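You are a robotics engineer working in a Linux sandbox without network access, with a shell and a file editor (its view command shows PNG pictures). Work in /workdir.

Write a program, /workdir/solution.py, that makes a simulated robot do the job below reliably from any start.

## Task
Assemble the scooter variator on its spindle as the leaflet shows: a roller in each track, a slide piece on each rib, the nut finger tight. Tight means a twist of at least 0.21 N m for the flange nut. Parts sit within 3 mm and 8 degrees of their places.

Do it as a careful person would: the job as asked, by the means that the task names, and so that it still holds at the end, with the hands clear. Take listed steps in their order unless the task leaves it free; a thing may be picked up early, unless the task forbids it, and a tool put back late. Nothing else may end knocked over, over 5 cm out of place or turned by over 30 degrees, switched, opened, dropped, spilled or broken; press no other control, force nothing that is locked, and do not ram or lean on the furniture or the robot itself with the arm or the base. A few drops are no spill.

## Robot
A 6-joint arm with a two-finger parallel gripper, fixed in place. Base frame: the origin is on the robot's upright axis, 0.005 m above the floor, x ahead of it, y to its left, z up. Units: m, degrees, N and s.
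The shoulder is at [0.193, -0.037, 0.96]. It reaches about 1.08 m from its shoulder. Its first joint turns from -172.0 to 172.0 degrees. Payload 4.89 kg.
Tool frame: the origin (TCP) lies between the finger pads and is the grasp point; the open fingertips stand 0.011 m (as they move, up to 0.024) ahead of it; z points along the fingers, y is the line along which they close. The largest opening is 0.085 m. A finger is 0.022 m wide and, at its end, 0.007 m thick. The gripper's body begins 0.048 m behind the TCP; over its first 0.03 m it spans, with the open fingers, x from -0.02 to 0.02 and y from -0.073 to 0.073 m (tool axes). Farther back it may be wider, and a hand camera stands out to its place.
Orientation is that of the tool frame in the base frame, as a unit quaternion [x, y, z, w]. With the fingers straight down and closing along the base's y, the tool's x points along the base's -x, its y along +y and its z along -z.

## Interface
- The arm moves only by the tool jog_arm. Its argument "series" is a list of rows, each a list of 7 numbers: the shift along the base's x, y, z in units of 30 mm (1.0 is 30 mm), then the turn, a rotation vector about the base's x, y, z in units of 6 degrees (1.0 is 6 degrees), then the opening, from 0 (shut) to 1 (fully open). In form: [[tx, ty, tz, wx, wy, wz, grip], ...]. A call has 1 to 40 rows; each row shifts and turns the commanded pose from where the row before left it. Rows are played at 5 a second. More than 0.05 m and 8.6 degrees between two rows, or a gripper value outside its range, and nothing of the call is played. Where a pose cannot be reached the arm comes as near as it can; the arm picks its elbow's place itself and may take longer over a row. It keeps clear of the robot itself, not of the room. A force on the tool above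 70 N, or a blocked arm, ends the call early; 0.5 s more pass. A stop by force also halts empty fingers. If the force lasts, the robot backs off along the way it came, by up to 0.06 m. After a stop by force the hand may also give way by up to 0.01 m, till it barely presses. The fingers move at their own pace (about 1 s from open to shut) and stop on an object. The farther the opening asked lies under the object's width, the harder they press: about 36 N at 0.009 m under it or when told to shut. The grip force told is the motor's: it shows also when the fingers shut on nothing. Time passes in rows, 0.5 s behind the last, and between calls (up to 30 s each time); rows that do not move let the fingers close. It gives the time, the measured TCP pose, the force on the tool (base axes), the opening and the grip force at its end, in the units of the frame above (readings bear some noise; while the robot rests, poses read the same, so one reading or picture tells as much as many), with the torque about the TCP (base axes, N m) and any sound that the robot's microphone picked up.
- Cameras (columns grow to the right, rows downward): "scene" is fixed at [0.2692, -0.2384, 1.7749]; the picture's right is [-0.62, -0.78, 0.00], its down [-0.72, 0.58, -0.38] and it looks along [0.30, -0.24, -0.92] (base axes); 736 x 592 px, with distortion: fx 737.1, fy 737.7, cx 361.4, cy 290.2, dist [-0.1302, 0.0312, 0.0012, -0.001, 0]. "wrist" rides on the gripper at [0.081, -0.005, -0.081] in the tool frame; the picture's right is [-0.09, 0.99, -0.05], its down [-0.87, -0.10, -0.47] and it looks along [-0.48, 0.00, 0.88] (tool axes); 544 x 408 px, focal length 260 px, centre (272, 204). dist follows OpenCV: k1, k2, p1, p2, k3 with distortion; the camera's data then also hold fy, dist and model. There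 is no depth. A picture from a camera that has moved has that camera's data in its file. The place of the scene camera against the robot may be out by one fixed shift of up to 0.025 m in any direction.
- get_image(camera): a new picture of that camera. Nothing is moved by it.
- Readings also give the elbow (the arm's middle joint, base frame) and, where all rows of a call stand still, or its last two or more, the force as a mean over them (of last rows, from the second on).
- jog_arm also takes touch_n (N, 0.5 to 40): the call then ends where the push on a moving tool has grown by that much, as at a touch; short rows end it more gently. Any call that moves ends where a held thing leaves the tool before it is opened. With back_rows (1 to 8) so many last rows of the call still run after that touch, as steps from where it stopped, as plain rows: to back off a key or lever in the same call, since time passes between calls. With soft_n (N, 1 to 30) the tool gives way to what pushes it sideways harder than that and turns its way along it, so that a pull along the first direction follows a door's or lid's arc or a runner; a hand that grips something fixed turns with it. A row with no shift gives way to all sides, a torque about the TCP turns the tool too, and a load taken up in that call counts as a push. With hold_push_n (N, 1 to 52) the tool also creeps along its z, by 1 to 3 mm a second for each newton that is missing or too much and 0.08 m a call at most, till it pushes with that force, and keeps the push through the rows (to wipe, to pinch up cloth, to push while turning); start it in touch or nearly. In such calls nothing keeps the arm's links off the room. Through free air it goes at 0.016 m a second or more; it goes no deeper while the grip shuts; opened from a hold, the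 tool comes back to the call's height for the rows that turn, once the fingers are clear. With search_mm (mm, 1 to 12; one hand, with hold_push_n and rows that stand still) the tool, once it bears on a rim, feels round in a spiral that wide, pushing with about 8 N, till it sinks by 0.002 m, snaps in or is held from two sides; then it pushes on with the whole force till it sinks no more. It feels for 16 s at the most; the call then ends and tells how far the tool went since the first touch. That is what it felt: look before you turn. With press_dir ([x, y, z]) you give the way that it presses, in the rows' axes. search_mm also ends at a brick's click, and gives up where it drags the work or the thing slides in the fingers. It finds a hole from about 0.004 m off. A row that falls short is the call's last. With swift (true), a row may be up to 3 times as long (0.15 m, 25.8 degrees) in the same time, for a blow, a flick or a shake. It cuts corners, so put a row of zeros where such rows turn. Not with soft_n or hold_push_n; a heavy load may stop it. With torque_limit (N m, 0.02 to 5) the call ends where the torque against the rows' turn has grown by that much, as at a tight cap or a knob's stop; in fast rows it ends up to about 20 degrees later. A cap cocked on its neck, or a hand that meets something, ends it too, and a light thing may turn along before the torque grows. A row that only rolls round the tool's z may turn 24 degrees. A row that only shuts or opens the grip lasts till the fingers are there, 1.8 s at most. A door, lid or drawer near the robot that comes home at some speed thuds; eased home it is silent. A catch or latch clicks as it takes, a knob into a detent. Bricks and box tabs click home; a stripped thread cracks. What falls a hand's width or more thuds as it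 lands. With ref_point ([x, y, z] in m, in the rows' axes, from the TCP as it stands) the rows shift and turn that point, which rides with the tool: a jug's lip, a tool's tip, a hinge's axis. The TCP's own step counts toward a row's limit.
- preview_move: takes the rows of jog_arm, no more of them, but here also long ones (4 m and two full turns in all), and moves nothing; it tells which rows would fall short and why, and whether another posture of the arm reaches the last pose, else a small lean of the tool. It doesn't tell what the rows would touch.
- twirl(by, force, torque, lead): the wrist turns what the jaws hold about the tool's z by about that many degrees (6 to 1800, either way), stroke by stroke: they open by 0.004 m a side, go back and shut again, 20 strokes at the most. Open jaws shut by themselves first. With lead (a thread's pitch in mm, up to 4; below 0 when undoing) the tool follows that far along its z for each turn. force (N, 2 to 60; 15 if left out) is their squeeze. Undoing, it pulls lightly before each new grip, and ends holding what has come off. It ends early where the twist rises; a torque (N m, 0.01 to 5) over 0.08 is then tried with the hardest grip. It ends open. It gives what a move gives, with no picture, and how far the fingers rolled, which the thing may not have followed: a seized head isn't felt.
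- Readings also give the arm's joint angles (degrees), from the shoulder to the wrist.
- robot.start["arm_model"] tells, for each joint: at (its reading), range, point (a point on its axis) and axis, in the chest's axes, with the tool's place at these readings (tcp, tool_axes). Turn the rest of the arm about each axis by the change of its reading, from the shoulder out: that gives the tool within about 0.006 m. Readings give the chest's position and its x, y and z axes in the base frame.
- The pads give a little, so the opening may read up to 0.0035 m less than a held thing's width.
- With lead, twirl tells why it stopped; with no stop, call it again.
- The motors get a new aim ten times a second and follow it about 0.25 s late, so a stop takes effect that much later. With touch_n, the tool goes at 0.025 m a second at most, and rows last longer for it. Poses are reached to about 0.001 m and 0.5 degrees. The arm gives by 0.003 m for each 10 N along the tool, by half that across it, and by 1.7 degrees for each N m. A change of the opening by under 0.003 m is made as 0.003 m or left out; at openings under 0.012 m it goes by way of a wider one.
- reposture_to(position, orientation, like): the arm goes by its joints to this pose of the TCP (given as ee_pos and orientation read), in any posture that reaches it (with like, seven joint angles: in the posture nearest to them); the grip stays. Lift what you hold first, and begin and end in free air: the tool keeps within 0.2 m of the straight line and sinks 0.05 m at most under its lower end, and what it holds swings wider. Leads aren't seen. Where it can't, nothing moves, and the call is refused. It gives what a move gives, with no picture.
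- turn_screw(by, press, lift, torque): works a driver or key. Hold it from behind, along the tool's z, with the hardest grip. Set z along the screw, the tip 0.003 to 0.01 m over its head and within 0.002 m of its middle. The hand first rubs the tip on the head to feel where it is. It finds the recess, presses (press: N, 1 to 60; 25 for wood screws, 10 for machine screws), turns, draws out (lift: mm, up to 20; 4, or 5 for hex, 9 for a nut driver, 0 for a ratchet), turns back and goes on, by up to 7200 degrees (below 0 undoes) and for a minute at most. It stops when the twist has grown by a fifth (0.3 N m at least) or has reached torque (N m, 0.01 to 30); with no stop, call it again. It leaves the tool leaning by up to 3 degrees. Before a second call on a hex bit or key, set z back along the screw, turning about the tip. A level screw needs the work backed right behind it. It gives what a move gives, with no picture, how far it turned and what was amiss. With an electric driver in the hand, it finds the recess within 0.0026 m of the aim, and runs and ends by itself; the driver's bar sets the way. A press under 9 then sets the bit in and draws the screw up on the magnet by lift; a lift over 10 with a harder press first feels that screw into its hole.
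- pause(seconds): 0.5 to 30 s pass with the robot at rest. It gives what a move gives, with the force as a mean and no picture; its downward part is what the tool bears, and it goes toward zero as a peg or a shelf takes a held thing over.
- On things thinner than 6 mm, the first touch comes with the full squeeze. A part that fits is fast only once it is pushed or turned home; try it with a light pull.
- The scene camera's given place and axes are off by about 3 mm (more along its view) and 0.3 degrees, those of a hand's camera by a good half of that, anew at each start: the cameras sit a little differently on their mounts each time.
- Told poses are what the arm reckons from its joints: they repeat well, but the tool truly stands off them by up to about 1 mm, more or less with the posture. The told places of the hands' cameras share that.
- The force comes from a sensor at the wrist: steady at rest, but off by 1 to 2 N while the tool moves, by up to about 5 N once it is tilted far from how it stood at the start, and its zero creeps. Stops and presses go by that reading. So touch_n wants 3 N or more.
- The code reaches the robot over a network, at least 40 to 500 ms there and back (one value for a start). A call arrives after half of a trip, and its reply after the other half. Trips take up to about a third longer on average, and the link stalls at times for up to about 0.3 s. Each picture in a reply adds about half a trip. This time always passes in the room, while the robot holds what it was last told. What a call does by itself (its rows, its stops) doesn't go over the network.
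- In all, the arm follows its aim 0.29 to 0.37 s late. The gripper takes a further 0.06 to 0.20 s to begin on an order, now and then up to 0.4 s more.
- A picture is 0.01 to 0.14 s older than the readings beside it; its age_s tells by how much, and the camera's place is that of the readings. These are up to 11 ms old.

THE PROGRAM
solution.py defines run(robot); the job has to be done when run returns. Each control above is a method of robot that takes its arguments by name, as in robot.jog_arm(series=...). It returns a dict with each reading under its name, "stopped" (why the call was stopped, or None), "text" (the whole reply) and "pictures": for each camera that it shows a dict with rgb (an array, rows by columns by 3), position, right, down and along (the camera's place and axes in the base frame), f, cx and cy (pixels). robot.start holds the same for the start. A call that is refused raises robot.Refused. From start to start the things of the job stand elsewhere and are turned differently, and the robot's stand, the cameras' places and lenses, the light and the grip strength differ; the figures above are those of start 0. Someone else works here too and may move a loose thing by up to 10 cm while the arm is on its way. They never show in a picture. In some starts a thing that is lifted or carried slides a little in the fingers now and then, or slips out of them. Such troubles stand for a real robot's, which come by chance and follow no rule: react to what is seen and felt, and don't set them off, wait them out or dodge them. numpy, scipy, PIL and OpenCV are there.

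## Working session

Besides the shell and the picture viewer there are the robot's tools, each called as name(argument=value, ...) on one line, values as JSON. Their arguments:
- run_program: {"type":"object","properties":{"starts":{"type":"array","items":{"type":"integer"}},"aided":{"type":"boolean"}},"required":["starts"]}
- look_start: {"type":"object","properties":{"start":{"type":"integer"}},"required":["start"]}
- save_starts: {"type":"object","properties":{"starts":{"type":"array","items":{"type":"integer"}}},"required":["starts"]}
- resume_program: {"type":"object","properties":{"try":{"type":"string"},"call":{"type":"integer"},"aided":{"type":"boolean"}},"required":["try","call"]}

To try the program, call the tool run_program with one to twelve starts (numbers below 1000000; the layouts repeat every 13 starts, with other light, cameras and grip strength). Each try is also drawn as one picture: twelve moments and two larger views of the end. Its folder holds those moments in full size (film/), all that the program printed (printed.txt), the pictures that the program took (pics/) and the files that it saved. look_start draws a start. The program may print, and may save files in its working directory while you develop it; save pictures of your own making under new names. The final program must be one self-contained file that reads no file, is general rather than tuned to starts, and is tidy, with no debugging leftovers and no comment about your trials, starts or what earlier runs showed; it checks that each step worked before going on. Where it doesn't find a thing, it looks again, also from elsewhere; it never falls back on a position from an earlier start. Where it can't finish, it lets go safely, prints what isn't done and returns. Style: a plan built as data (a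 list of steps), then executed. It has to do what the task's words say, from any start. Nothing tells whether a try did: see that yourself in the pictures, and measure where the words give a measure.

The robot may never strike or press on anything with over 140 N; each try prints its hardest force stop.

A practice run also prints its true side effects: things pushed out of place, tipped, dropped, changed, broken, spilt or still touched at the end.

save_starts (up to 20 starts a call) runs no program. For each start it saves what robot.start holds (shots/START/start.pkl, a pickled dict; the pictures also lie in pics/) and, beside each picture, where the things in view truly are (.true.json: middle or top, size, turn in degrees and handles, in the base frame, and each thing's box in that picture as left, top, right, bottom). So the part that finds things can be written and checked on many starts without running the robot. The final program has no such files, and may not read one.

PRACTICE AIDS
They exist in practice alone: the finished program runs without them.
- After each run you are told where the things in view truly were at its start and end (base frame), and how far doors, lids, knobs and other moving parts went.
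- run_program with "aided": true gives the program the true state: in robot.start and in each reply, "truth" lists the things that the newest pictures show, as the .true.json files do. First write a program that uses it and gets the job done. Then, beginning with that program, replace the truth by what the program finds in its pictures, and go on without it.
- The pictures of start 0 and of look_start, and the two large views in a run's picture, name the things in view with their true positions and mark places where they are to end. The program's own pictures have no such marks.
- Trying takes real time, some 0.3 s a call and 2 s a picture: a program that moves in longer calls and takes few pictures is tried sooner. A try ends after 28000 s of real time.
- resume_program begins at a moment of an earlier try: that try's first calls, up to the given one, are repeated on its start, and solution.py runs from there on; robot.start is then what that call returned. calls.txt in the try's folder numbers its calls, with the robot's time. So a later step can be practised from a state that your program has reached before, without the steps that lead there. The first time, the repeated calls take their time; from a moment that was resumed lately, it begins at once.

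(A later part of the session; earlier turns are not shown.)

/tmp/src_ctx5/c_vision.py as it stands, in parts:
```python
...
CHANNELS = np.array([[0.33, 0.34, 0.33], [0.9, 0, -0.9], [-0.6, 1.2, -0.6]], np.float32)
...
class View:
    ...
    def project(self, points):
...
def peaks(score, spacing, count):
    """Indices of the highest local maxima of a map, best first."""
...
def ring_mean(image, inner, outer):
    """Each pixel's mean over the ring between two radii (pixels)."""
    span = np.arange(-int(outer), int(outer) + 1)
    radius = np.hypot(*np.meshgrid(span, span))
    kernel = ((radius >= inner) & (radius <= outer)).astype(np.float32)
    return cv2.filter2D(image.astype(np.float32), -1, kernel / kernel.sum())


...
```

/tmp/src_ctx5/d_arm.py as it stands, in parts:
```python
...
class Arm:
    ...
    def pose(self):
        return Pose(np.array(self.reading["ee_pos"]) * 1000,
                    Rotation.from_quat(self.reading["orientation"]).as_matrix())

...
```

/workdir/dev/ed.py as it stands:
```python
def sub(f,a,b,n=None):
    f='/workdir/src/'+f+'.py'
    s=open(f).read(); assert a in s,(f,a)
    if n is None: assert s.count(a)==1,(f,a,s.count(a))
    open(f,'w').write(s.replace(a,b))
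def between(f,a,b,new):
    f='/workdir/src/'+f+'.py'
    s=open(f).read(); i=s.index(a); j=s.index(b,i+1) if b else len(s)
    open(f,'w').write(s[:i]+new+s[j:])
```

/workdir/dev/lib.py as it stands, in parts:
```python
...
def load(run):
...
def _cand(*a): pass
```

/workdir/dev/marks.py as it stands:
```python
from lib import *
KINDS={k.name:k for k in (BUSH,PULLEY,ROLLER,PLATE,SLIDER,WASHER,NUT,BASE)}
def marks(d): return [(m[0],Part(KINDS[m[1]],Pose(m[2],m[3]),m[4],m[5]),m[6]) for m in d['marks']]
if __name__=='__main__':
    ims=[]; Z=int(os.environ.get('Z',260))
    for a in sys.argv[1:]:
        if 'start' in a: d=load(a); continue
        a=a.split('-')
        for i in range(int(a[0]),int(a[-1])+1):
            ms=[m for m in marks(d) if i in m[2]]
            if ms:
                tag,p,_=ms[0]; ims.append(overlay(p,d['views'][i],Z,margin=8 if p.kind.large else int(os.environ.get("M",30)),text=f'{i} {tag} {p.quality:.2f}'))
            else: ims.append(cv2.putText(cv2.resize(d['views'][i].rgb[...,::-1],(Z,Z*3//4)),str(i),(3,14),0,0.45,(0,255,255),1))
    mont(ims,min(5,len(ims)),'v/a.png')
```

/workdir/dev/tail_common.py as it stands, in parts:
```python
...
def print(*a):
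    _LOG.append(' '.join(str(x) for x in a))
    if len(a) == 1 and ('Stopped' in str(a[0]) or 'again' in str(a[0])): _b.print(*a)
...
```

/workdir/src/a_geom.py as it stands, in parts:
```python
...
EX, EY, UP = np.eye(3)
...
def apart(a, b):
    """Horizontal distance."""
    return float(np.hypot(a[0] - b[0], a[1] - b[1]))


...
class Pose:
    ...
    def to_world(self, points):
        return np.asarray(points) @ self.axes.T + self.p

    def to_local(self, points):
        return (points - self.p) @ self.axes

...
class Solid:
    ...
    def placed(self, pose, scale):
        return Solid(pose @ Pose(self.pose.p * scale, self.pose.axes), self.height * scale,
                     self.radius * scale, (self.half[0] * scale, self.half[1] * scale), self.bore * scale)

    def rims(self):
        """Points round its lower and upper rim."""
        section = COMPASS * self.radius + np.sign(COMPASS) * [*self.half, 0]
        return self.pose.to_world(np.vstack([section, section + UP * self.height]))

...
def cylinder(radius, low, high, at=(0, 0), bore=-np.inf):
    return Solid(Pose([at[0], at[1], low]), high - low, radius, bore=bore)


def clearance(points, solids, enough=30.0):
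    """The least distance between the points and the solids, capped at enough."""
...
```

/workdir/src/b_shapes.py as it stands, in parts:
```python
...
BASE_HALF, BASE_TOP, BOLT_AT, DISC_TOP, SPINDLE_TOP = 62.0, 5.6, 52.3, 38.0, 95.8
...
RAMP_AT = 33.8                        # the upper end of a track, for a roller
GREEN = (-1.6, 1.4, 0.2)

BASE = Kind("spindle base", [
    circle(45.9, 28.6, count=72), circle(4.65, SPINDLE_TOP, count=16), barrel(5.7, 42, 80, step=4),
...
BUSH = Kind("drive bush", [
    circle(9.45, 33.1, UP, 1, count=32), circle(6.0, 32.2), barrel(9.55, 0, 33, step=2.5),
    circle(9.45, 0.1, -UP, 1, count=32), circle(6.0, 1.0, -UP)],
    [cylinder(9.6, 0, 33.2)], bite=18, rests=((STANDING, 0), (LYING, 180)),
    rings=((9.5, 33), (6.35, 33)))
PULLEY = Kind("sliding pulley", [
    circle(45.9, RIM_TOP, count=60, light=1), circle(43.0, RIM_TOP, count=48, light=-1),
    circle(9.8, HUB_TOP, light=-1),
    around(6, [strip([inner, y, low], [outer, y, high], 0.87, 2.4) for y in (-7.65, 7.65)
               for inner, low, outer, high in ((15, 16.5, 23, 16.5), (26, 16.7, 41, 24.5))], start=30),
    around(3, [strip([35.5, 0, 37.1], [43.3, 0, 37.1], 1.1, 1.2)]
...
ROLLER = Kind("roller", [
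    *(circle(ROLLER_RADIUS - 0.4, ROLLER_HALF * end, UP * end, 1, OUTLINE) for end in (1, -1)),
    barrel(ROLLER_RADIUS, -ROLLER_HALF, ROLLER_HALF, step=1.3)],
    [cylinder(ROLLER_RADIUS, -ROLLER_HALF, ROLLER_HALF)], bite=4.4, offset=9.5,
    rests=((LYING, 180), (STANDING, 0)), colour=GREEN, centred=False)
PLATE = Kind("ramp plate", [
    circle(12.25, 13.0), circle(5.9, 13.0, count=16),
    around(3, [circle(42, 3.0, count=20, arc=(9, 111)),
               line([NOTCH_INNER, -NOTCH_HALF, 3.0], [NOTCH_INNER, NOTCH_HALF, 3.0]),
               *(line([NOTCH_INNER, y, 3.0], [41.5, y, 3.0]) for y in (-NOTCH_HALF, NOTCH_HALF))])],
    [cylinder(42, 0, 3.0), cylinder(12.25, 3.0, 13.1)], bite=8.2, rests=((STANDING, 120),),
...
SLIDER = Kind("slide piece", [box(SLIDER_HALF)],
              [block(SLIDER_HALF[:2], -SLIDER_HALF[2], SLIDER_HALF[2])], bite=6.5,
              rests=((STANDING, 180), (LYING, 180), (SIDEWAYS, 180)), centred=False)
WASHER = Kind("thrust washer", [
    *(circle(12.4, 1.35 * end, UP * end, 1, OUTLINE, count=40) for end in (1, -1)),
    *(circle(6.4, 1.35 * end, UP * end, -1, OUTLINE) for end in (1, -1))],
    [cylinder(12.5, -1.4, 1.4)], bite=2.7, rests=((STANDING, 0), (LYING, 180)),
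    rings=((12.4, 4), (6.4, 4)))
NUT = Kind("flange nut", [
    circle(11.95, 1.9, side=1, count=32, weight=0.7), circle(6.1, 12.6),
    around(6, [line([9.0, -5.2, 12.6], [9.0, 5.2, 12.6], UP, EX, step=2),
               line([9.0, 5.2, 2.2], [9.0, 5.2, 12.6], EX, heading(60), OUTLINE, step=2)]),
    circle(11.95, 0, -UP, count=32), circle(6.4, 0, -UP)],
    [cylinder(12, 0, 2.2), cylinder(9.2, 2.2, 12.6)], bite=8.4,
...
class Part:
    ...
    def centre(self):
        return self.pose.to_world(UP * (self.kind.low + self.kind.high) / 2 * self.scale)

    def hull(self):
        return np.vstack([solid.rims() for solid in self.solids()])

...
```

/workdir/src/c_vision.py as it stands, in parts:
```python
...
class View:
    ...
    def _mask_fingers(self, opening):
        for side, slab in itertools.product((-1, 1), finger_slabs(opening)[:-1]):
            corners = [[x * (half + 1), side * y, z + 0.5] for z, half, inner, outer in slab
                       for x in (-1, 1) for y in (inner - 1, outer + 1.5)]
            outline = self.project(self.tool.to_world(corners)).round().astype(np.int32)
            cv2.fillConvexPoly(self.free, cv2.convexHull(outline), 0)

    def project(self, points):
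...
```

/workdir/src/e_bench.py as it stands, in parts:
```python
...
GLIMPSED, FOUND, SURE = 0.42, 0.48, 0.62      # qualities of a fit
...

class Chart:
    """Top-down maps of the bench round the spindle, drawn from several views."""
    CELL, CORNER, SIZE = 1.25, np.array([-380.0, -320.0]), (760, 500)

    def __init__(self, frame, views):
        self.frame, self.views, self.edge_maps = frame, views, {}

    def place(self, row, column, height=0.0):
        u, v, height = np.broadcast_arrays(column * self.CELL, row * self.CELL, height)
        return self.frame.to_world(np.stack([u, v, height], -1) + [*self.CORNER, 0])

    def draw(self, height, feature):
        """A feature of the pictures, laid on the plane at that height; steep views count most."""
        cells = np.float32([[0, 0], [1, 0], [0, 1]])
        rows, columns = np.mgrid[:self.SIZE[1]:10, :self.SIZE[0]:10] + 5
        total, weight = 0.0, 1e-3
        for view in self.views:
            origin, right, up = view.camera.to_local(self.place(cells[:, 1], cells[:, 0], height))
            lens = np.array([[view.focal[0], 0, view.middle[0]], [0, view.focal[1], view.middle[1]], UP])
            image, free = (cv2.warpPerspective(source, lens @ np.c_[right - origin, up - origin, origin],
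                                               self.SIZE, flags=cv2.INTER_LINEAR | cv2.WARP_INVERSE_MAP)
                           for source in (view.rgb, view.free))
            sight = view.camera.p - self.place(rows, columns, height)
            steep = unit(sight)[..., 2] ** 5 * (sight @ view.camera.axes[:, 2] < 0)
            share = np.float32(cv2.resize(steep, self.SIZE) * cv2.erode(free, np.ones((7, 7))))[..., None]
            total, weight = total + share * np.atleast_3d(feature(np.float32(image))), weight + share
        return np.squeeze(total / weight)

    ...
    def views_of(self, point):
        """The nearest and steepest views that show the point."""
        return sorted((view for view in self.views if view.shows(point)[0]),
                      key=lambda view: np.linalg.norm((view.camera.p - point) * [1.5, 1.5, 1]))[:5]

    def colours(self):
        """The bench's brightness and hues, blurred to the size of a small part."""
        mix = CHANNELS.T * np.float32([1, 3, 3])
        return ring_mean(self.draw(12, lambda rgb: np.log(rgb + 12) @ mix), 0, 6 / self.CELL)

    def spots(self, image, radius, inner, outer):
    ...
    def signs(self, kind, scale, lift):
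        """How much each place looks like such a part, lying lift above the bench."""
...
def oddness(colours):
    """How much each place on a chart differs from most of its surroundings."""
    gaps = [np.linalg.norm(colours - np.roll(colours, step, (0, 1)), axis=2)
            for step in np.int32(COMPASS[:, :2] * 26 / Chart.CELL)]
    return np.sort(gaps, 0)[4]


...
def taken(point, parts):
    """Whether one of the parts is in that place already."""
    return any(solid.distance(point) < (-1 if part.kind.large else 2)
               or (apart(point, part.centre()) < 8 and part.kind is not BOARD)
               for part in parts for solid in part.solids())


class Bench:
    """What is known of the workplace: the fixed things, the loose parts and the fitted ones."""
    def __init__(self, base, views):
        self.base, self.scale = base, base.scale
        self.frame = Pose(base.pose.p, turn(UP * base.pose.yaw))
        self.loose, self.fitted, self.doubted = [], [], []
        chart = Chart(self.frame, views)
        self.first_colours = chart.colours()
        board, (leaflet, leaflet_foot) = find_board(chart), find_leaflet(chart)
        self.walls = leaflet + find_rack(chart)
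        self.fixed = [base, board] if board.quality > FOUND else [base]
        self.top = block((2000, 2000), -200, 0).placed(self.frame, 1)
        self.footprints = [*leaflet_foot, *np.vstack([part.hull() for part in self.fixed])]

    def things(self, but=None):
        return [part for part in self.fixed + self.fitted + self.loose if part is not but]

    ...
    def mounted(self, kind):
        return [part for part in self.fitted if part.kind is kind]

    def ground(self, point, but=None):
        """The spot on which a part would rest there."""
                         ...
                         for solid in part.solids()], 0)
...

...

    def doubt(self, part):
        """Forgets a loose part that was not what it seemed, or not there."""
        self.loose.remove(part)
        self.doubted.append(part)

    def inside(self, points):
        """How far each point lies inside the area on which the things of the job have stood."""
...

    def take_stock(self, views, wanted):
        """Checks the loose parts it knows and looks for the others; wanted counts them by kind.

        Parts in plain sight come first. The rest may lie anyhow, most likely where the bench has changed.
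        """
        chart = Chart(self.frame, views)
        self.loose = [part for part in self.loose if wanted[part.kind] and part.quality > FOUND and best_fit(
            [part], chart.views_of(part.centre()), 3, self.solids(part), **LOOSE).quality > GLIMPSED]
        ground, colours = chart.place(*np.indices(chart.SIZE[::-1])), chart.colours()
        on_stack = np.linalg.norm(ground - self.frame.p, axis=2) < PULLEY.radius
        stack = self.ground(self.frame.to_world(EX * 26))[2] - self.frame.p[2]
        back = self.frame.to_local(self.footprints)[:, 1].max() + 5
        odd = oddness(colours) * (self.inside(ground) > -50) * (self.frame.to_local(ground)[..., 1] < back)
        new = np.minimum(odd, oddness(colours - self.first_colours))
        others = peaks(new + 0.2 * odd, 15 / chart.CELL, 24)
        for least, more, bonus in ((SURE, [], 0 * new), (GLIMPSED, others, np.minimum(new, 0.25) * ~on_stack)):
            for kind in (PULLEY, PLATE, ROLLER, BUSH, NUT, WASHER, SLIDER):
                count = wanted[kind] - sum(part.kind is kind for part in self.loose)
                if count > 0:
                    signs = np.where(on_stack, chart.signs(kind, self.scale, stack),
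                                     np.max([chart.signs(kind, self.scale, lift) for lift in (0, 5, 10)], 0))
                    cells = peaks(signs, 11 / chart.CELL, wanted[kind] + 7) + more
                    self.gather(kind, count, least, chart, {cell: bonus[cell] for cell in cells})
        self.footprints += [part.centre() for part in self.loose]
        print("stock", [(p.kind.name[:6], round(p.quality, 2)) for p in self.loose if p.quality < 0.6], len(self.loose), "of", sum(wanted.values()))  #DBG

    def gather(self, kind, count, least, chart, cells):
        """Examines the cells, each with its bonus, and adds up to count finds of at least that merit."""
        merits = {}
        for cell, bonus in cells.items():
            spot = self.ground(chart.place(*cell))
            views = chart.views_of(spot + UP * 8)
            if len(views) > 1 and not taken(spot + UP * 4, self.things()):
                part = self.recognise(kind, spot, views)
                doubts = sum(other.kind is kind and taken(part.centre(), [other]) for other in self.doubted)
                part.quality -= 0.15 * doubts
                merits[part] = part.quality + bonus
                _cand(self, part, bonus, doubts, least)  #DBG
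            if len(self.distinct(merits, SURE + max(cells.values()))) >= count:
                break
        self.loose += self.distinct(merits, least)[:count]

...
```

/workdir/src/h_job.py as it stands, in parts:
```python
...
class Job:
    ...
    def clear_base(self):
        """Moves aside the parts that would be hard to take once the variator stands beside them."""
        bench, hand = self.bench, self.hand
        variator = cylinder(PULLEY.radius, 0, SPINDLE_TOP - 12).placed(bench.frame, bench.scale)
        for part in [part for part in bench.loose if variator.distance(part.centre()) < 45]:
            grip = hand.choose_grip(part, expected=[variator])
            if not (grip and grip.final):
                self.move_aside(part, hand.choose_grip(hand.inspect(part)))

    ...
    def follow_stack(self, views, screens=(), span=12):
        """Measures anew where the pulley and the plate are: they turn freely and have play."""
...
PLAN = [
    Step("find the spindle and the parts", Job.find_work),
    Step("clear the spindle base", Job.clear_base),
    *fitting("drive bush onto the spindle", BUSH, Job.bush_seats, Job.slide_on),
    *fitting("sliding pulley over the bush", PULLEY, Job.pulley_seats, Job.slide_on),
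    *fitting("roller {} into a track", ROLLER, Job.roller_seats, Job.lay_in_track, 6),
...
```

```bash
cd /workdir && grep -v "^     " runs/024_start33/log.txt | cut -c1-165 | grep -B42 -A22 "right way up"
```

```text
  bears, left 0.54 [-0.3  -1.14  0.54] stopped in row 5: the force on
  confirm OK  piece [108, 109] q 0.86 [0.16 1.02 0.28] lean 1.9 r 36.8 z 75.3 t 717.7
inspect slide piece [110, 111] q 0.89 moved [ 0.05 -0.07 -0.44] foot -0.3 lean 1.7 tilt 2
  slot [ 0.44 -0.07 -0.11 -0.  ] [110, 111]
pick slide piece final True lean [-0. -0.  0.] roll -57 open 17.8 tips 9.8
  left 0.3 width 9.6 view 112 q 0.59 before [-0.11 -0.59 26.05] after [-0.13 -0.   26.05] dyaw -0.0
  in hand 113 [-0.44 -0.01  0.77] [-0.    0.18  0.08] q 0.62 0.63 px 0.2 open 9.6 
DROP again slide piece [-0.  0.  0.] 114
   NOTE heard thud 744.3
LOST None 745.6 [-31.29  19.69 126.23]
slide piece 3 onto a rib: the part slipped out of the fingers; trying again
stock [] 3 of 3
inspect slide piece [120, 121, 122] q 0.91 moved [ 0.22 -0.07 -0.43] foot -0.8 lean 2.5 tilt 91
  slot [ 0.01 -0.   -0.   -0.  ] [120, 121, 122]
pick slide piece final False lean [-0. -0.  0.] roll -107 open 19.7 tips 1.6
  left 0.6 width 11.6 view 123 q 0.60 before [ 0.33  0.01 21.72] after [ 0.32 -0.   21.72] dyaw -0.6
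  set down [-105.   -30.     4.9] left 0.2 lean [0. 0. 0.] drop -0.5
inspect slide piece [124, 125] q 0.93 moved [-0.32  0.67 -0.08] foot -0.5 lean 2.5 tilt 92
  slot [ 0.01 -0.   -0.   -0.  ] [124, 125]
pick slide piece final False lean [-19. -29.   0.] roll -54 open 19.7 tips 1.1
  left -0.2 width 11.6 view 126 q 0.62 before [ 5.71  0.1  22.88] after [ 4.68  0.   23.61] dyaw -0.6
  set down [-105.    -30.      8.17] left 0.2 lean [-26. -40.   0.] drop 4.0
inspect slide piece [127, 128] q 0.85 moved [-1.1   0.57  0.16] foot -0.1 lean 1.9 tilt 2
  slot [ 0.01  0.28  0.44 -0.08] [127, 128]
pick slide piece final False lean [-20. -28.   0.] roll -57 open 19.7 tips 1.3
  left 0.4 width 11.6 view 129 q 0.73 before [ 0.94 -0.22 22.75] after [ 1.63 -0.   22.26] dyaw -0.0
  set down [ -30.  -105.     4.9] left 0.1 lean [ 39. -28.   0.] drop 5.3
inspect slide piece [130, 131] q 0.89 moved [-0.3  -0.18  0.16] foot -0.1 lean 1.6 tilt 91
  slot [ 0.01 -0.   -0.   -0.  ] [130, 131]
pick slide piece final False lean [-28.  21.   0.] roll -143 open 19.7 tips 1.3
  left 0.7 width 11.6 view 132 q 0.74 before [ 5.8  -0.43 23.9 ] after [ 5.18 -0.   24.34] dyaw -0.4
  set down [ -30.   -105.      8.17] left 0.1 lean [ 38. -29.   0.] drop 3.9
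inspect slide piece [133, 134, 135] q 0.93 moved [-8.46 -7.82 -4.07] foot -1.2 lean 2.3 tilt 88
  slot [ 0.01  0.   -0.   -0.  ] [133, 134, 135]
pick slide piece final False lean [-27.  23.   0.] roll -146 open 19.7 tips 1.5
  left -0.0 width 11.6 view 136 q 0.78 before [ 8.64  0.25 22.35] after [ 6.7  0.  23.7] dyaw 0.7
  set down [ -30.   -105.      8.17] left -0.0 lean [ 37. -31.   0.] drop 5.2
inspect slide piece [137, 138, 139] q 0.88 moved [ -7.66 -11.29  -3.69] foot -0.9 lean 2.8 tilt 92
  slot [ 0.    0.01 -0.   -0.  ] [137, 138, 139]
pick slide piece final False lean [ 29. -20.   0.] roll 58 open 19.7 tips 1.3
  left 0.3 width 11.6 view 140 q 0.69 before [ 6.14  0.02 24.11] after [ 5.32 -0.03 24.68] dyaw 0.5
  set down [ -30.   -105.      8.17] left 0.1 lean [-27. -40.   0.] drop 3.7
slide piece 3 onto a rib: the slide piece did not come to lie the right way up; trying again
stock [] 3 of 3
inspect slide piece [147, 148] q 0.86 moved [-0.37  2.14 -0.22] foot -0.5 lean 2.2 tilt 2
  slot [-0.05  0.65  0.31 -0.  ] [147, 148]
pick slide piece final False lean [-19. -29.   0.] roll -52 open 19.7 tips 1.9
  left 0.0 width 11.6 view 149 q 0.57 before [ 1.57 -0.14 22.93] after [ 0.85  0.   23.43] dyaw 0.7
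  set down [ -30.  -105.     4.9] left 0.2 lean [ 40. -26.   0.] drop 4.0
inspect slide piece [150, 151] q 0.91 moved [-2.69 -2.36  0.07] foot -0.1 lean 1.5 tilt 91
  slot [ 0.01 -0.   -0.   -0.  ] [150, 151]
pick slide piece final False lean [-28.  22.   0.] roll -144 open 19.7 tips 1.2
  left -0.3 width 11.6 view 152 q 0.69 before [ 5.93 -0.3  22.93] after [ 5.13  0.   23.5 ] dyaw 0.0
  set down [ -30.   -105.      8.17] left 0.5 lean [ 38. -30.   0.] drop 4.7
inspect slide piece [153, 154, 155] q 0.85 moved [-0.51 -1.88 -0.54] foot -0.7 lean 1.2 tilt 1
  slot [ 0.41 -0.12 -0.11 -0.  ] [153, 154, 155]
pick slide piece final True lean [ 0. -0.  0.] roll -68 open 17.8 tips 9.1
  left 0.1 width 9.6 view 156 q 0.57 before [ 0.3   0.13 26.08] after [ 0.61  0.   26.08] dyaw -0.0
  in hand 157 [-0.02 -0.   -0.51] [0.   1.32 0.26] q 0.42 0.55 px 0.5 open 9.6 
  notch off [ 1.27 -0.97]
  bears, left 6.13 [-1.32 -0.09  6.13] stopped in row 5: the force on
  bears, left 6.83 [ 1.49 -0.5   6.83] stopped in row 3: the force on
  in hand 158 [-0.26 -0.   -0.07] [-0.    0.84  0.23] q 0.50 0.54 px 0.4 open 9.6 
  bears, left -0.07 [ 0.42 -0.81 -0.07] stopped in row 5: the force on
  confirm OK  piece [159, 160] q 0.82 [ 0.71 -0.3   0.15] lean 1.7 r 36.7 z 75.3 t 1094.0
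```

```bash
cd /workdir/dev && cp -r ../src /tmp/src_ctx6 && cat > t_all.py <<'E'
# t_all.py RUN... : replays the first survey after each loss
from marks import *
import lib,re,copy,io,contextlib
W=Counter(s.arguments[0] for s in PLAN if s.action is Job.fit_part)
for run in sys.argv[1:]:
    d=load(run); VV=d['views']; M=marks(d)
    with contextlib.redirect_stdout(io.StringIO()):
        be0=Bench(d['base'],VV[:10]); be0.take_stock(VV[:10],W)
    log=open(f'/workdir/runs/{run}/log.txt').read().split('\n'); oks=[l for l in log if ' confirm ' in l]
    starts=[v.index for v in VV[10:-5] if all(not any(i in m[2] for m in M) and abs(be0.frame.to_local(VV[i].tool.p)[2]-215)<3 for i in range(v.index,v.index+6))]
    last=None
    for a in starts:
        picks=[m for m in M if m[0]=='pick' and m[2][0]<a]
        if not picks or (picks[-1] is last and str(a) not in os.environ.get('ALSO','').split()): continue
        last=picks[-1]; V=VV[a:a+6]; be=copy.copy(be0); be.fitted=[]; be.footprints=list(be0.footprints)
        for (tag,p,idx),l in zip([m for m in M if m[0]=='confirm'],oks):
            if idx[0]<a and 'OK' in l: be.fitted.append(copy.copy(p))
        for tag,p,idx in picks: be.loose=[x for x in be.loose if not(x.kind is p.kind and apart(x.centre(),p.centre())<10)]
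        job=Job.__new__(Job); job.bench=be; job.spindle=be.frame
        want={kk:n-len(be.mounted(kk)) for kk,n in W.items()}; out=[]
        lib._cand=lambda s,p,bonus,doubt,least: out.append((p.quality+bonus,p))
        before=list(be.loose); t=time.time()
        with contextlib.redirect_stdout(io.StringIO()): job.follow_stack(V,span=60); be.take_stock(V,want)
        lib._cand=lambda *a:0
        def true(k): return [np.array(x['centre'])*1000 for v in V for x in v.truth or [] if k.name.split()[-1] in x['name']]
        def ok(p): return any(np.linalg.norm(c-p.centre())<7 for c in true(p.kind))
        s=''
        for p in [p for p in be.loose if p not in before]:
            ph=max([m for m,o in out if o.kind is p.kind and not ok(o) and not taken(o.centre(),[p])],default=0)
            s+=' | %s %s q%.2f m%.2f %s ph%.2f'%(p.kind.name[-6:],be.frame.to_local(p.centre()).round().astype(int).tolist(),p.quality,max(m for m,o in out if o is p),'ok' if ok(p) else 'PHANTOM' if V[0].truth else '?',ph)
        k=last[1].kind; miss=[be.frame.to_local(c).round().astype(int).tolist() for c in true(k) if all(np.linalg.norm(c-p.centre())>7 for p in be.loose+be.fitted if p.kind is k)][:1]
        print(run,a,k.name[-6:],'MISSED %s'%miss if miss else '',s,'%.0fs'%(time.time()-t),flush=True)
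E
(ALSO="161 172" python t_all.py 024_start27 024_start38 024_start30 024_start26 019_start26 019_start27 > /tmp/a1.txt 2>&1 & python t_all.py 024_start29 024_start33 019_start29 019_start30 019_start33 019_start38 > /tmp/a2.txt 2>&1; wait); cat /tmp/a1.txt /tmp/a2.txt | cut -c1-200
```

```text
024_start27 14 e bush MISSED [[0, 1, 55]]  | e bush [-71, -40, 9] q0.33 m0.58 PHANTOM ph0.53 11s
024_start27 85  plate   |  plate [-188, 59, 7] q0.73 m0.73 ok ph0.00 6s
024_start27 100  plate   |  plate [18, 91, 10] q0.85 m0.85 ok ph0.00 7s
024_start27 133  piece   |  piece [30, 20, 74] q0.77 m0.77 ok ph0.73 26s
024_start27 145 washer MISSED [[4, 1, 93]]  | washer [-62, 38, 13] q0.55 m0.80 PHANTOM ph0.70 19s
024_start27 161 washer MISSED [[26, 0, 75]]  | washer [-62, 40, 11] q0.54 m0.79 PHANTOM ph0.71 19s
024_start27 172 washer MISSED [[26, 0, 75]]  | washer [-62, 39, 12] q0.58 m0.83 PHANTOM ph0.76 21s
024_start38 13 e bush   | e bush [357, -40, 17] q0.86 m0.86 ok ph0.00 2s
024_start38 33 pulley   | pulley [345, -46, 20] q0.72 m0.72 ok ph0.00 4s
024_start38 47 pulley   | roller [61, 159, 8] q0.79 m0.79 ok ph0.00 4s
024_start38 102 roller MISSED [[23, -15, 64]]  | roller [-256, 106, 7] q0.33 m0.58 PHANTOM ph0.57 19s
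024_start30 21 e bush   | pulley [-150, -80, 20] q0.66 m0.66 ok ph0.00 |  piece [44, 119, 9] q0.82 m0.82 ok ph0.00 4s
024_start30 31 pulley   | pulley [-94, 46, 23] q0.62 m0.62 ok ph0.00 |  plate [-147, 82, 7] q0.73 m0.73 ok ph0.00 | roller [-130, -102, 8] q0.82 m0.82 ok ph0.00 |  piece [44, 119, 9] q0.83 m0.83 ok ph
024_start30 89  plate MISSED [[1, 0, 82]]  |  piece [44, 119, 9] q0.82 m0.82 ok ph0.00 |  plate [57, 48, 18] q0.19 m0.43 PHANTOM ph0.47 25s
024_start30 112  piece MISSED [[-185, -185, 6]]  |  piece [-58, 48, 11] q0.41 m0.66 PHANTOM ph0.67 19s
024_start30 132  piece MISSED [[-185, -185, 6]]  |  piece [-56, 49, 12] q0.43 m0.68 PHANTOM ph0.66 19s
024_start30 147  piece MISSED [[-185, -185, 6]]  |  piece [27, 49, 15] q0.75 m1.00 ok ph0.41 6s
024_start30 166 washer MISSED [[2, -1, 98]]  | washer [55, 54, 12] q0.38 m0.63 PHANTOM ph0.65 14s
024_start30 196 washer   | washer [31, -120, 2] q0.55 m0.72 ok ph0.65 14s
024_start26 14 e bush MISSED [[0, 1, 56]]  | e bush [-248, 163, 14] q0.35 m0.60 PHANTOM ph0.51 6s
024_start26 79  piece   |  piece [-71, 71, 5] q0.83 m0.83 ok ph0.00 4s
024_start26 112  piece   |  piece [-71, -88, 5] q0.78 m0.78 ok ph0.00 2s
024_start26 143 washer MISSED [[1, 0, 88]]  | washer [29, 35, 17] q0.39 m0.64 PHANTOM ph0.64 11s
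024_start26 157 ge nut MISSED [[0, 1, 102]]  | ge nut [22, 160, 6] q0.45 m0.70 PHANTOM ph0.62 17s
019_start26 93 washer   | washer [-1, 27, 76] q0.79 m0.79 ok ph0.00 4s
019_start26 141 ge nut   | ge nut [75, 142, 10] q0.51 m0.76 ok ph0.62 21s
019_start27 13 e bush   | e bush [70, 33, 12] q0.58 m0.83 ok ph0.63 12s
019_start27 32 e bush   |  piece [44, -120, 6] q0.77 m0.77 ok ph0.00 | e bush [70, 33, 12] q0.58 m0.83 ok ph0.56 11s
024_start29 16 e bush MISSED [[0, 0, 58]]  | pulley [-102, -132, 21] q0.73 m0.73 ok ph0.00 | e bush [-70, -150, 35] q0.38 m0.63 PHANTOM ph0.63 17s
024_start29 70 roller   | roller [23, 94, 9] q0.86 m0.86 ok ph0.00 4s
024_start29 97  plate   |  plate [-120, 28, 7] q0.78 m0.78 ok ph0.00 6s
024_start29 107  plate MISSED [[-1, 0, 82]]  |  plate [-74, 188, 7] q0.23 m0.48 PHANTOM ph0.47 24s
024_start29 142 washer   | washer [40, -137, 1] q0.67 m0.67 ? ph0.00 3s
024_start33 38 roller   | roller [68, -70, 8] q0.81 m0.81 ok ph0.00 4s
024_start33 86  plate MISSED [[0, 0, 80]]  |  plate [-163, 178, 6] q0.21 m0.46 PHANTOM ph0.50 27s
024_start33 114  piece   |  piece [-105, -77, 5] q0.93 m0.93 ok ph0.00 3s
024_start33 141  piece   |  piece [-32, -106, 8] q0.85 m0.85 ok ph0.00 3s
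024_start33 171 ge nut MISSED [[0, 0, 104]]  | ge nut [-2, 56, 16] q0.57 m0.82 PHANTOM ph0.70 30s
019_start29 16 e bush   | e bush [129, 2, 20] q0.62 m0.87 ok ph0.79 16s
019_start29 75 e bush   | pulley [-97, -95, 20] q0.71 m0.71 ok ph0.00 | e bush [129, 2, 20] q0.64 m0.89 ok ph0.30 9s
019_start30 17 e bush MISSED [[103, 158, 11]]  |  piece [44, 118, 9] q0.84 m0.84 ok ph0.00 | e bush [-119, -133, 33] q0.37 m0.61 PHANTOM ph0.61 9s
019_start33 20 pulley MISSED [[-1, 0, 59]]  | roller [-34, 48, 12] q0.31 m0.56 ok ph0.48 33s
019_start38 19 pulley   | pulley [-107, -66, 20] q0.72 m0.72 ok ph0.00 4s
019_start38 35 roller   | roller [-10, -18, 61] q0.84 m0.84 ok ph0.00 6s
019_start38 79 roller   | roller [-11, -18, 62] q0.82 m0.82 ok ph0.00 | roller [11, 18, 59] q0.76 m0.76 ok ph0.00 7s
019_start38 107 roller MISSED [[19, 29, 67]]  | roller [-11, -17, 61] q0.82 m0.82 ok ph0.73 | roller [4, 56, 7] q0.48 m0.73 PHANTOM ph0.60 | roller [-256, 54, 5] q0.35 m0.60 PHANTOM ph0.73 22s
019_start38 149 roller MISSED [[12, 17, 61]]  | roller [-12, -17, 61] q0.81 m0.81 ok ph0.62 | roller [6, 51, 13] q0.37 m0.62 PHANTOM ph0.60 | roller [20, 29, 66] q0.61 m0.61 ok ph0.62 19s
```

```bash
cd /workdir/dev && python - <<'E'
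from ed import *
sub('c_vision','''            outline = self.project(self.tool.to_world(corners)).round().astype(np.int32)
            cv2.fillConvexPoly(self.free, cv2.convexHull(outline), 0)
''','''            self.free = self.free_beside(self.tool.to_world(corners))

    def free_beside(self, corners):
        """The picture's free area, less what a body with those corners covers."""
        return cv2.fillConvexPoly(self.free.copy(), cv2.convexHull(np.int32(self.project(corners).round())), 0)
''')
sub('e_bench','''    def draw(self, height, feature):
        """A feature of the pictures, laid on the plane at that height; steep views count most."""''','''    def draw(self, height, feature, screen=None):
        """A feature of the pictures beside the screen, laid on the plane at that height; steep views count most."""''')
sub('e_bench','''for source in (view.rgb, view.free))''','''for source in (view.rgb, view.free_beside(screen.rims()) if screen else view.free))''')
sub('e_bench','''        mix = CHANNELS.T * np.float32([1, 3, 3])
        return ring_mean(self.draw(12, lambda rgb: np.log(rgb + 12) @ mix), 0, 6 / self.CELL)
''','''        return ring_mean(self.draw(12, shades, VARIATOR.placed(self.frame, 1.08)), 0, 6 / self.CELL)
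''')
sub('e_bench','''class Chart:
''','''def shades(rgb):
    """Brightness and two hues, on scales on which like steps are alike to tell."""
    return np.log(rgb + 12) @ (CHANNELS.T * np.float32([1, 3, 3]))


def tint(part, views):
    body = 0.75 * part.hull() + 0.25 * part.centre()
    return shades(np.median(np.vstack([view.colours(body) for view in views]), 0))


class Chart:
''')
sub('b_shapes','''GREEN = (-1.6, 1.4, 0.2)
''','''GREEN = (-1.6, 1.4, 0.2)
VARIATOR = cylinder(46, 0, 84)        # the room that it takes when it is complete
''')
sub('h_job','cylinder(PULLEY.radius, 0, SPINDLE_TOP - 12).placed','VARIATOR.placed')
sub('e_bench','''        self.loose, self.fitted, self.doubted = [], [], []
''','''        self.loose, self.fitted, self.doubted = [], [], []
        self.tints = {}               # of each kind, as it was first seen
''')
sub('e_bench','''    def doubt(self, part):
''','''    def sunk(self, part):
        """How deep the part would be in the bench or in the things that are fixed on it."""
        solids = [self.top, *(solid for other in self.fixed for solid in other.solids())]
        return -clearance(part.hull(), solids, 0)

    def misgivings(self, part, views):
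        """What speaks against a find: an impossible place, a strange colour, or earlier errors there."""
        shade = tint(part, views)
        strange = abs(shade - self.tints.get(part.kind, shade)).max() * (not part.kind.large)
        doubts = sum(other.kind is part.kind and taken(part.centre(), [other]) for other in self.doubted)
        return 0.04 * max(self.sunk(part) - 3, 0) + 0.3 * max(strange - 0.5, 0) + 0.15 * doubts

    def doubt(self, part):
''')
sub('e_bench','''                doubts = sum(other.kind is kind and taken(part.centre(), [other]) for other in self.doubted)
                part.quality -= 0.15 * doubts
                merits[part] = part.quality + bonus
                _cand(self, part, bonus, doubts, least)  #DBG''','''                part.quality -= self.misgivings(part, views)
                merits[part] = part.quality + bonus
                _cand(self, part, bonus, self.misgivings(part, views), least)  #DBG''')
sub('e_bench','''        self.footprints += [part.centre() for part in self.loose]
''','''        for part in self.loose:
            self.tints.setdefault(part.kind, tint(part, chart.views_of(part.centre())))
            self.footprints += [part.centre()] if part.quality > FOUND else []
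''')
E
(ALSO="161 172" python t_all.py 024_start27 024_start38 024_start30 024_start26 019_start26 019_start27 > /tmp/a1.txt 2>&1 & python t_all.py 024_start29 024_start33 019_start29 019_start30 019_start33 019_start38 > /tmp/a2.txt 2>&1; wait); cat /tmp/a1.txt /tmp/a2.txt | grep -v "ok ph0.00 [0-9]*s" | cut -c1-200
```

```text
024_start27 14 e bush MISSED [[0, 1, 55]]  | e bush [30, -52, 16] q0.29 m0.54 PHANTOM ph0.52 13s
024_start27 133  piece   |  piece [28, 22, 77] q0.59 m0.59 ok ph0.67 18s
024_start27 145 washer MISSED [[4, 1, 93]]  | washer [-62, 4, 16] q0.44 m0.69 PHANTOM ph0.67 9s
024_start27 161 washer MISSED [[26, 0, 75]]  | washer [-61, 6, 18] q0.45 m0.70 PHANTOM ph0.66 9s
024_start27 172 washer MISSED [[26, 0, 75]]  | washer [-62, 4, 16] q0.42 m0.67 PHANTOM ph0.62 9s
024_start38 102 roller MISSED [[23, -15, 64]]  | roller [5, 53, 13] q0.20 m0.45 PHANTOM ph0.26 16s
024_start30 31 pulley   | roller [-130, -102, 8] q0.82 m0.82 ok ph0.00 |  piece [44, 119, 9] q0.83 m0.83 ok ph0.00 | pulley [-94, 46, 23] q0.58 m0.83 ok ph0.29 |  plate [-147, 82, 7] q0.73 m0.98 ok ph
024_start30 112  piece MISSED [[-185, -185, 6]]  |  piece [-24, 62, 14] q0.28 m0.53 PHANTOM ph0.59 16s
024_start30 132  piece MISSED [[-185, -185, 6]]  |  piece [-56, 48, 10] q0.38 m0.63 PHANTOM ph0.56 16s
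024_start30 147  piece MISSED [[-185, -185, 6]]  |  piece [27, 49, 15] q0.72 m0.97 ok ph0.51 10s
024_start30 166 washer MISSED [[2, -1, 98]]  | washer [-29, 44, 19] q0.52 m0.77 PHANTOM ph0.60 10s
024_start30 196 washer   | washer [31, -120, 2] q0.55 m0.78 ok ph0.75 10s
024_start26 14 e bush MISSED [[0, 1, 56]]  | e bush [-265, 132, 9] q0.25 m0.50 PHANTOM ph0.49 9s
024_start26 143 washer MISSED [[1, 0, 88]]  | washer [-62, 2, 15] q0.40 m0.65 PHANTOM ph0.62 10s
024_start26 157 ge nut MISSED [[0, 1, 102]]  | ge nut [-58, 0, 16] q0.44 m0.69 PHANTOM ph0.60 17s
019_start26 141 ge nut   | ge nut [75, 142, 10] q0.51 m0.76 ok ph0.75 18s
019_start27 13 e bush   | e bush [70, 33, 12] q0.54 m0.79 ok ph0.56 12s
019_start27 32 e bush   |  piece [44, -120, 6] q0.77 m0.77 ok ph0.00 | e bush [70, 33, 12] q0.57 m0.82 ok ph0.61 13s
024_start29 16 e bush MISSED [[0, 0, 58]]  | pulley [-102, -132, 21] q0.73 m0.73 ok ph0.00 | e bush [-104, -171, 38] q0.42 m0.56 PHANTOM ph0.47 15s
024_start29 107  plate MISSED [[-1, 0, 82]]  |  plate [-74, 188, 7] q0.23 m0.48 PHANTOM ph0.41 27s
024_start29 142 washer   | washer [40, -137, 1] q0.67 m0.67 ? ph0.00 3s
024_start33 86  plate MISSED [[0, 0, 80]]  |  plate [-163, 178, 6] q0.21 m0.46 PHANTOM ph0.42 29s
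024_start33 171 ge nut MISSED [[0, 0, 104]]  | ge nut [-59, 14, 17] q0.44 m0.69 PHANTOM ph0.60 18s
019_start29 16 e bush   | e bush [129, 2, 20] q0.62 m0.87 ok ph0.67 14s
019_start29 75 e bush   | pulley [-97, -95, 20] q0.71 m0.71 ok ph0.00 | e bush [129, 2, 20] q0.64 m0.89 ok ph0.46 11s
019_start30 17 e bush MISSED [[103, 158, 11]]  |  piece [44, 118, 9] q0.84 m0.84 ok ph0.00 | e bush [111, 144, 9] q0.26 m0.51 PHANTOM ph0.45 10s
019_start33 20 pulley MISSED [[-1, 0, 59]]  45s
019_start38 107 roller MISSED [[11, 18, 61]]  | roller [-11, -17, 61] q0.73 m0.73 ok ph0.76 | roller [-3, 56, 7] q0.51 m0.76 PHANTOM ph0.35 | roller [20, 29, 66] q0.59 m0.59 ok ph0.76 20s
019_start38 149 roller MISSED [[12, 17, 61]]  | roller [-12, -17, 61] q0.73 m0.73 ok ph0.52 | roller [20, 29, 66] q0.61 m0.61 ok ph0.52 | roller [11, 51, 13] q0.27 m0.52 PHANTOM ph0.50 17s
```

```bash
cd /workdir/dev && python - <<'E'
s=open('t_all.py').read()
s=s.replace("for run in sys.argv[1:]:\n","for run in sys.argv[1:]:\n    run,*only=run.split(':')\n")
s=s.replace("        picks=[m for","        if only and str(a) not in only: continue\n        picks=[m for")
s=s.replace("out.append((p.quality+bonus,p))","(out.append((p.quality+bonus,p)),setattr(p,'mis',doubt))")
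s+='''        if only:
            for m,p in out:
                if p.kind is k and (m>0.5 or any(apart(c,p.centre())<20 for c in true(k))): print('      ',be.frame.to_local(p.centre()).round(),'q %.2f m %.2f mis %.2f tilt %.0f'%(p.quality,m,p.mis,p.pose.tilt),tint(p,Chart(be.frame,V).views_of(p.centre()) or V)-be.tints[k],'ok' if ok(p) else '', 'taken' if taken(p.centre(),be.things(p)) else '')
'''
open('t_all.py','w').write(s)
E
python t_all.py 024_start27:133:161 & python t_all.py 024_start38:102 019_start30:17 > /tmp/a2.txt; wait; cat /tmp/a2.txt
```

```text
024_start27 133  piece   |  piece [28, 22, 77] q0.59 m0.59 ok ph0.67 17s
       [28. 22. 77.] q 0.59 m 0.59 mis 0.00 tilt 88 [-0.15  0.24  0.03] ok taken
       [177. 172.   6.] q 0.52 m 0.52 mis 0.00 tilt 88 [ 0.04 -0.19 -0.12]  
       [139. 171.   7.] q 0.52 m 0.52 mis 0.00 tilt 90 [ 0.04 -0.16 -0.08]  
       [28. 22. 77.] q 0.59 m 0.59 mis 0.00 tilt 88 [-0.15  0.24  0.03] ok 
       [177. 172.   6.] q 0.52 m 0.55 mis 0.00 tilt 88 [ 0.04 -0.19 -0.12]  
       [139. 171.   7.] q 0.52 m 0.54 mis 0.00 tilt 90 [ 0.04 -0.16 -0.08]  
       [-39.  52.   7.] q 0.28 m 0.53 mis 0.11 tilt 90 [-0.66  0.87  0.31]  
       [-57.  -6.  12.] q 0.30 m 0.55 mis 0.10 tilt 7 [-0.84  0.48  0.16]  
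       [-57.   6.  11.] q 0.32 m 0.57 mis 0.13 tilt 90 [-0.94  0.26  0.06]  
       [54. 50. 13.] q 0.33 m 0.58 mis 0.09 tilt 89 [-0.71  0.81  0.13]  
       [-52. -53.   6.] q 0.42 m 0.67 mis 0.06 tilt 84 [-0.7   0.08 -0.01]  taken
       [-54.  48.  13.] q 0.29 m 0.51 mis 0.06 tilt 92 [-0.64  0.91  0.35]  
024_start27 161 washer MISSED [[26, 0, 75]]  | washer [-61, 6, 18] q0.45 m0.70 PHANTOM ph0.66 9s
       [-18.  65.  13.] q 0.30 m 0.55 mis 0.10 tilt 93 [0.11 0.82 0.36]  
       [-3. 59. 11.] q 0.40 m 0.65 mis 0.07 tilt 89 [0.1  0.74 0.39]  
       [-33.  59.  19.] q 0.33 m 0.58 mis 0.09 tilt 81 [0.11 0.8  0.42]  
       [13. 56. 18.] q 0.35 m 0.60 mis 0.00 tilt 88 [-0.02  0.38  0.15]  
       [-62.  -8.  16.] q 0.35 m 0.60 mis 0.00 tilt 95 [-0.03  0.19 -0.01]  
       [24. 55. 20.] q 0.39 m 0.64 mis 0.00 tilt 90 [0.03 0.46 0.1 ]  
       [-61.   6.  18.] q 0.45 m 0.70 mis 0.00 tilt 97 [0.06 0.25 0.21]  
       [-24. -41.  16.] q 0.28 m 0.53 mis 0.00 tilt 94 [-0.2  -0.31 -0.02]  
       [-38.  25.  18.] q 0.34 m 0.54 mis 0.00 tilt 89 [0.04 0.39 0.4 ]  
       [51. 50. 11.] q 0.41 m 0.66 mis 0.00 tilt 5 [-0.05  0.21  0.04]  
       [-61. -43.  11.] q 0.31 m 0.56 mis 0.00 tilt 98 [-0.01  0.07  0.08]  
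024_start38 102 roller MISSED [[23, -15, 64]]  | roller [5, 53, 13] q0.20 m0.45 PHANTOM ph0.26 15s
       [  9. -19.  59.] q 0.72 m 0.72 mis 0.00 tilt 83 [-0.15  0.11 -0.13] ok taken
       [  9. -19.  59.] q 0.72 m 0.72 mis 0.00 tilt 83 [-0.15  0.11 -0.13] ok taken
019_start30 17 e bush MISSED [[103, 158, 11]]  |  piece [44, 118, 9] q0.84 m0.84 ok ph0.00 | e bush [111, 144, 9] q0.26 m0.51 PHANTOM ph0.45 10s
       [111. 144.   9.] q 0.26 m 0.51 mis 0.07 tilt 84 [ 0.09 -0.6   0.72]  
```

```bash
cd /workdir/dev && python - <<'E'
from ed import *
sub('e_bench','''        """The bench's brightness and hues, blurred to the size of a small part."""
        return ring_mean(self.draw(12, shades, VARIATOR.placed(self.frame, 1.08)), 0, 6 / self.CELL)
''','''        """The bench's shades where it is in sight, blurred to the size of a small part."""
        image = self.draw(12, shades, VARIATOR.placed(self.frame, 1.05))
        unseen = cv2.dilate(np.uint8(image[..., 0] < 2), np.ones((9, 9)))
        return np.where(unseen[..., None], np.nan, ring_mean(image, 0, 6 / self.CELL))
''')
sub('e_bench','return np.sort(gaps, 0)[4]','return np.nan_to_num(np.sort(gaps, 0)[4])')
between('e_bench','        ground, colours = chart.place(*np.indices','        for part in self.loose:\n            self.tints','''        ground, colours = chart.place(*np.indices(chart.SIZE[::-1])), chart.colours()
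        back = self.frame.to_local(self.footprints)[:, 1].max() + 5
        odd = oddness(colours) * (self.inside(ground) > -70) * (self.frame.to_local(ground)[..., 1] < back)
        new = np.minimum(odd, oddness(colours - self.first_colours))
        others = peaks(new + 0.2 * odd, 15 / chart.CELL, 24)
        likely = np.where(chart.near(self.frame.p, PULLEY.radius), 0.1, np.minimum(new, 0.25))
        for least, more, bonus in ((SURE, [], 0 * new), (GLIMPSED, others, likely)):
            for kind in (PULLEY, PLATE, ROLLER, BUSH, NUT, WASHER, SLIDER):
                count = wanted[kind] - sum(part.kind is kind for part in self.loose)
                if count > 0:
                    cells = self.promising(kind, wanted[kind] + 7, chart) + more
                    self.gather(kind, count, least, chart, {cell: bonus[cell] for cell in cells})
''')
sub('e_bench','''    def gather(self''','''    def promising(self, kind, count, chart):
        """The cells that look most like such a part: so many on the bench, and a few on the work."""
        on_bench = np.max([chart.signs(kind, self.scale, lift) for lift in (0, 5, 10)], 0)
        on_work = chart.signs(kind, self.scale, self.ground(self.frame.to_world(EX * 26))[2] - self.frame.p[2])
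        work = chart.near(self.frame.p, PULLEY.radius)
        vacant = work & ~np.any([chart.near(part.centre(), 12) for part in [self.base] + self.fitted], 0)
        return peaks(on_bench * ~work, 11 / chart.CELL, count) + peaks(on_work * vacant, 8 / chart.CELL, 4)

    def gather(self''')
sub('e_bench','''    def draw(self''','''    def near(self, point, radius):
        """Which cells lie that near to the point."""
        return np.linalg.norm((self.place(*np.indices(self.SIZE[::-1])) - point)[..., :2], axis=2) < radius

    def draw(self''')
E
python t_all.py 024_start27:133:161 024_start30:196 & python t_all.py 024_start38:102 019_start38:107 019_start26:141 > /tmp/a2.txt; wait; cat /tmp/a2.txt
```

```text
024_start27 133  piece   |  piece [30, 20, 74] q0.80 m0.80 ok ph0.52 7s
       [177. 172.   6.] q 0.52 m 0.52 mis 0.00 tilt 88 [ 0.04 -0.19 -0.12]  
       [139. 171.   7.] q 0.52 m 0.52 mis 0.00 tilt 90 [ 0.04 -0.16 -0.08]  
       [173. 172.   6.] q 0.51 m 0.51 mis 0.00 tilt 89 [ 0.04 -0.17 -0.1 ]  
       [28. 22. 77.] q 0.59 m 0.59 mis 0.00 tilt 88 [-0.15  0.24  0.03] ok taken
       [30. 20. 74.] q 0.80 m 0.80 mis 0.00 tilt 172 [-0.09  0.01 -0.02] ok 
024_start27 161 washer MISSED [[26, 0, 75]]  | washer [-53, -68, 9] q0.66 m0.91 PHANTOM ph0.68 19s
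       [26.  0. 74.] q 0.85 m 0.85 mis 0.00 tilt 2 [-0.31  0.11  0.06] ok taken
       [ 13. -33.  69.] q 0.52 m 0.52 mis 0.00 tilt 165 [0.22 0.43 0.33]  
       [-52. -51.  10.] q 0.34 m 0.52 mis 0.00 tilt 13 [ 0.   -0.34 -0.06]  
       [51. 50. 11.] q 0.40 m 0.65 mis 0.00 tilt 5 [-0.05  0.21  0.04]  
       [-51.  48.  13.] q 0.42 m 0.60 mis 0.00 tilt 7 [0.11 0.5  0.22]  
       [26.  0. 74.] q 0.85 m 0.95 mis 0.00 tilt 2 [-0.31  0.11  0.06] ok taken
       [ 13. -33.  69.] q 0.52 m 0.62 mis 0.00 tilt 165 [0.22 0.43 0.33]  
       [-257.   44.   11.] q 0.37 m 0.62 mis 0.03 tilt 87 [-0.04 -0.6  -0.27]  
       [25. 56. 17.] q 0.39 m 0.64 mis 0.00 tilt 88 [0.02 0.4  0.09]  
       [-249.  110.   12.] q 0.28 m 0.53 mis 0.00 tilt 87 [-0.28 -0.26 -0.31]  
       [-62.  37.  17.] q 0.47 m 0.68 mis 0.00 tilt 91 [0.01 0.49 0.27]  
       [-53. -68.   9.] q 0.66 m 0.91 mis 0.00 tilt 88 [-0.08  0.5   0.08]  
024_start30 196 washer MISSED [[31, -119, 2]]  | washer [-148, -207, 13] q0.90 m1.12 PHANTOM ph0.61 14s
       [  31. -120.    2.] q 0.55 m 0.55 mis 0.00 tilt 2 [-0.04 -0.14  0.02] ok 
       [  31. -120.    2.] q 0.55 m 0.72 mis 0.00 tilt 2 [-0.04 -0.14  0.02] ok 
       [54. 54. 11.] q 0.36 m 0.61 mis 0.00 tilt 5 [-0.05 -0.17 -0.  ]  
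       [-57.  47.  19.] q 0.28 m 0.53 mis 0.00 tilt 92 [0.02 0.17 0.  ]  
       [54. 54. 11.] q 0.36 m 0.61 mis 0.00 tilt 5 [-0.05 -0.17 -0.  ]  
       [  31. -120.    2.] q 0.55 m 0.78 mis 0.00 tilt 2 [-0.04 -0.17  0.04] ok 
       [-148. -207.   13.] q 0.90 m 1.12 mis 0.00 tilt 85 [-0.18  0.07 -0.1 ]  
024_start38 102 roller   | roller [24, -14, 61] q0.47 m0.57 ok ph0.42 27s
       [ 24. -14.  64.] q 0.42 m 0.42 mis 0.00 tilt 128 [-0.17  0.44 -0.23] ok taken
       [ 24. -14.  61.] q 0.47 m 0.47 mis 0.00 tilt 122 [-0.16  0.46 -0.19] ok taken
       [ 11. -21.  61.] q 0.46 m 0.46 mis 0.00 tilt 20 [-0.15  0.23 -0.26] ok taken
       [-26.  -1.  67.] q 0.32 m 0.32 mis 0.01 tilt 60 [-0.05  0.26 -0.53]  taken
       [ 24. -14.  64.] q 0.42 m 0.52 mis 0.00 tilt 128 [-0.17  0.44 -0.23] ok taken
       [ 24. -14.  61.] q 0.47 m 0.57 mis 0.00 tilt 122 [-0.16  0.46 -0.19] ok 
       [ 11. -21.  61.] q 0.46 m 0.56 mis 0.00 tilt 20 [-0.15  0.23 -0.26] ok taken
       [-26.  -1.  67.] q 0.32 m 0.42 mis 0.01 tilt 60 [-0.05  0.26 -0.53]  taken
019_start38 107 roller   | roller [-11, -17, 61] q0.73 m0.73 ok ph0.35 | roller [20, 29, 66] q0.59 m0.69 ok ph0.35 | roller [12, 19, 61] q0.50 m0.60 ok ph0.35 20s
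       [41. -6. 77.] q 0.09 m 0.09 mis 0.19 tilt 85 [-0.08  0.77 -1.12]  
       [12. 19. 61.] q 0.50 m 0.50 mis 0.00 tilt 77 [-0.11  0.13 -0.3 ] ok taken
       [20. 29. 66.] q 0.59 m 0.59 mis 0.00 tilt 83 [-0.1   0.23 -0.26] ok taken
       [-11. -17.  61.] q 0.73 m 0.73 mis 0.08 tilt 140 [-0.05  0.78 -0.33] ok 
       [11. 17. 61.] q 0.49 m 0.49 mis 0.00 tilt 94 [-0.1   0.27 -0.49] ok taken
       [41. -6. 77.] q 0.09 m 0.09 mis 0.19 tilt 85 [-0.08  0.77 -1.12]  
       [12. 19. 61.] q 0.50 m 0.60 mis 0.00 tilt 77 [-0.11  0.13 -0.3 ] ok 
       [20. 29. 66.] q 0.59 m 0.69 mis 0.00 tilt 83 [-0.1   0.23 -0.26] ok 
       [11. 17. 61.] q 0.49 m 0.59 mis 0.00 tilt 94 [-0.1   0.27 -0.49] ok taken
019_start26 141 ge nut   | ge nut [75, 142, 10] q0.51 m0.76 ok ph0.56 28s
       [ 75. 142.  10.] q 0.51 m 0.76 mis 0.00 tilt 103 [-0.22  0.19  0.03] ok 
       [-252.   -5.    9.] q 0.31 m 0.56 mis 0.09 tilt 114 [-0.42  0.81 -0.43]  
       [53. 49. 22.] q 0.29 m 0.54 mis 0.07 tilt 112 [-0.31  0.75  0.18]  
       [-20. 156.   8.] q 0.26 m 0.51 mis 0.02 tilt 114 [0.41 0.09 0.04]  
       [ 63. 145.  11.] q 0.24 m 0.49 mis 0.00 tilt 103 [0.07 0.08 0.04]  
```

```bash
cd /workdir; grep -h "^inspect thrust washer" runs/*/log.txt | awk '{t=$NF; for(i=1;i<=NF;i++) if($i=="q") q=$(i+1); b=(t>30&&t<150)?"edge":"flat"; n[b]++; if(b=="edge") print} END{for(k in n) print k,n[k]}' | cut -c1-150; python - <<'E'
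import json,glob
n=0
for f in sorted(glob.glob('/workdir/shots/*/pics/*scene*.true.json')):
    d=json.load(open(f)); d=d if isinstance(d,list) else d.get('things',d)
    for x in d:
        if 'washer' in x['name']:
            n+=1
            if x['size'][2]>0.008: print(f,x)
print(n)
E
```

```text
inspect thrust washer [151, 152] q 0.51 moved [-11.41  -1.44  -2.93] foot -2.4 lean 0.1 tilt 90
inspect thrust washer [159, 160] q 0.34 moved [11.13 -4.53 -2.34] foot 3.3 lean 0.6 tilt 89
inspect thrust washer [172, 173] q 0.30 moved [11.48  3.61 -0.45] foot 5.4 lean 1.6 tilt 88
inspect thrust washer [182, 183] q 0.42 moved [ 7.33 -1.16  1.04] foot 1.2 lean 0.6 tilt 89
flat 113
edge 4
40
```

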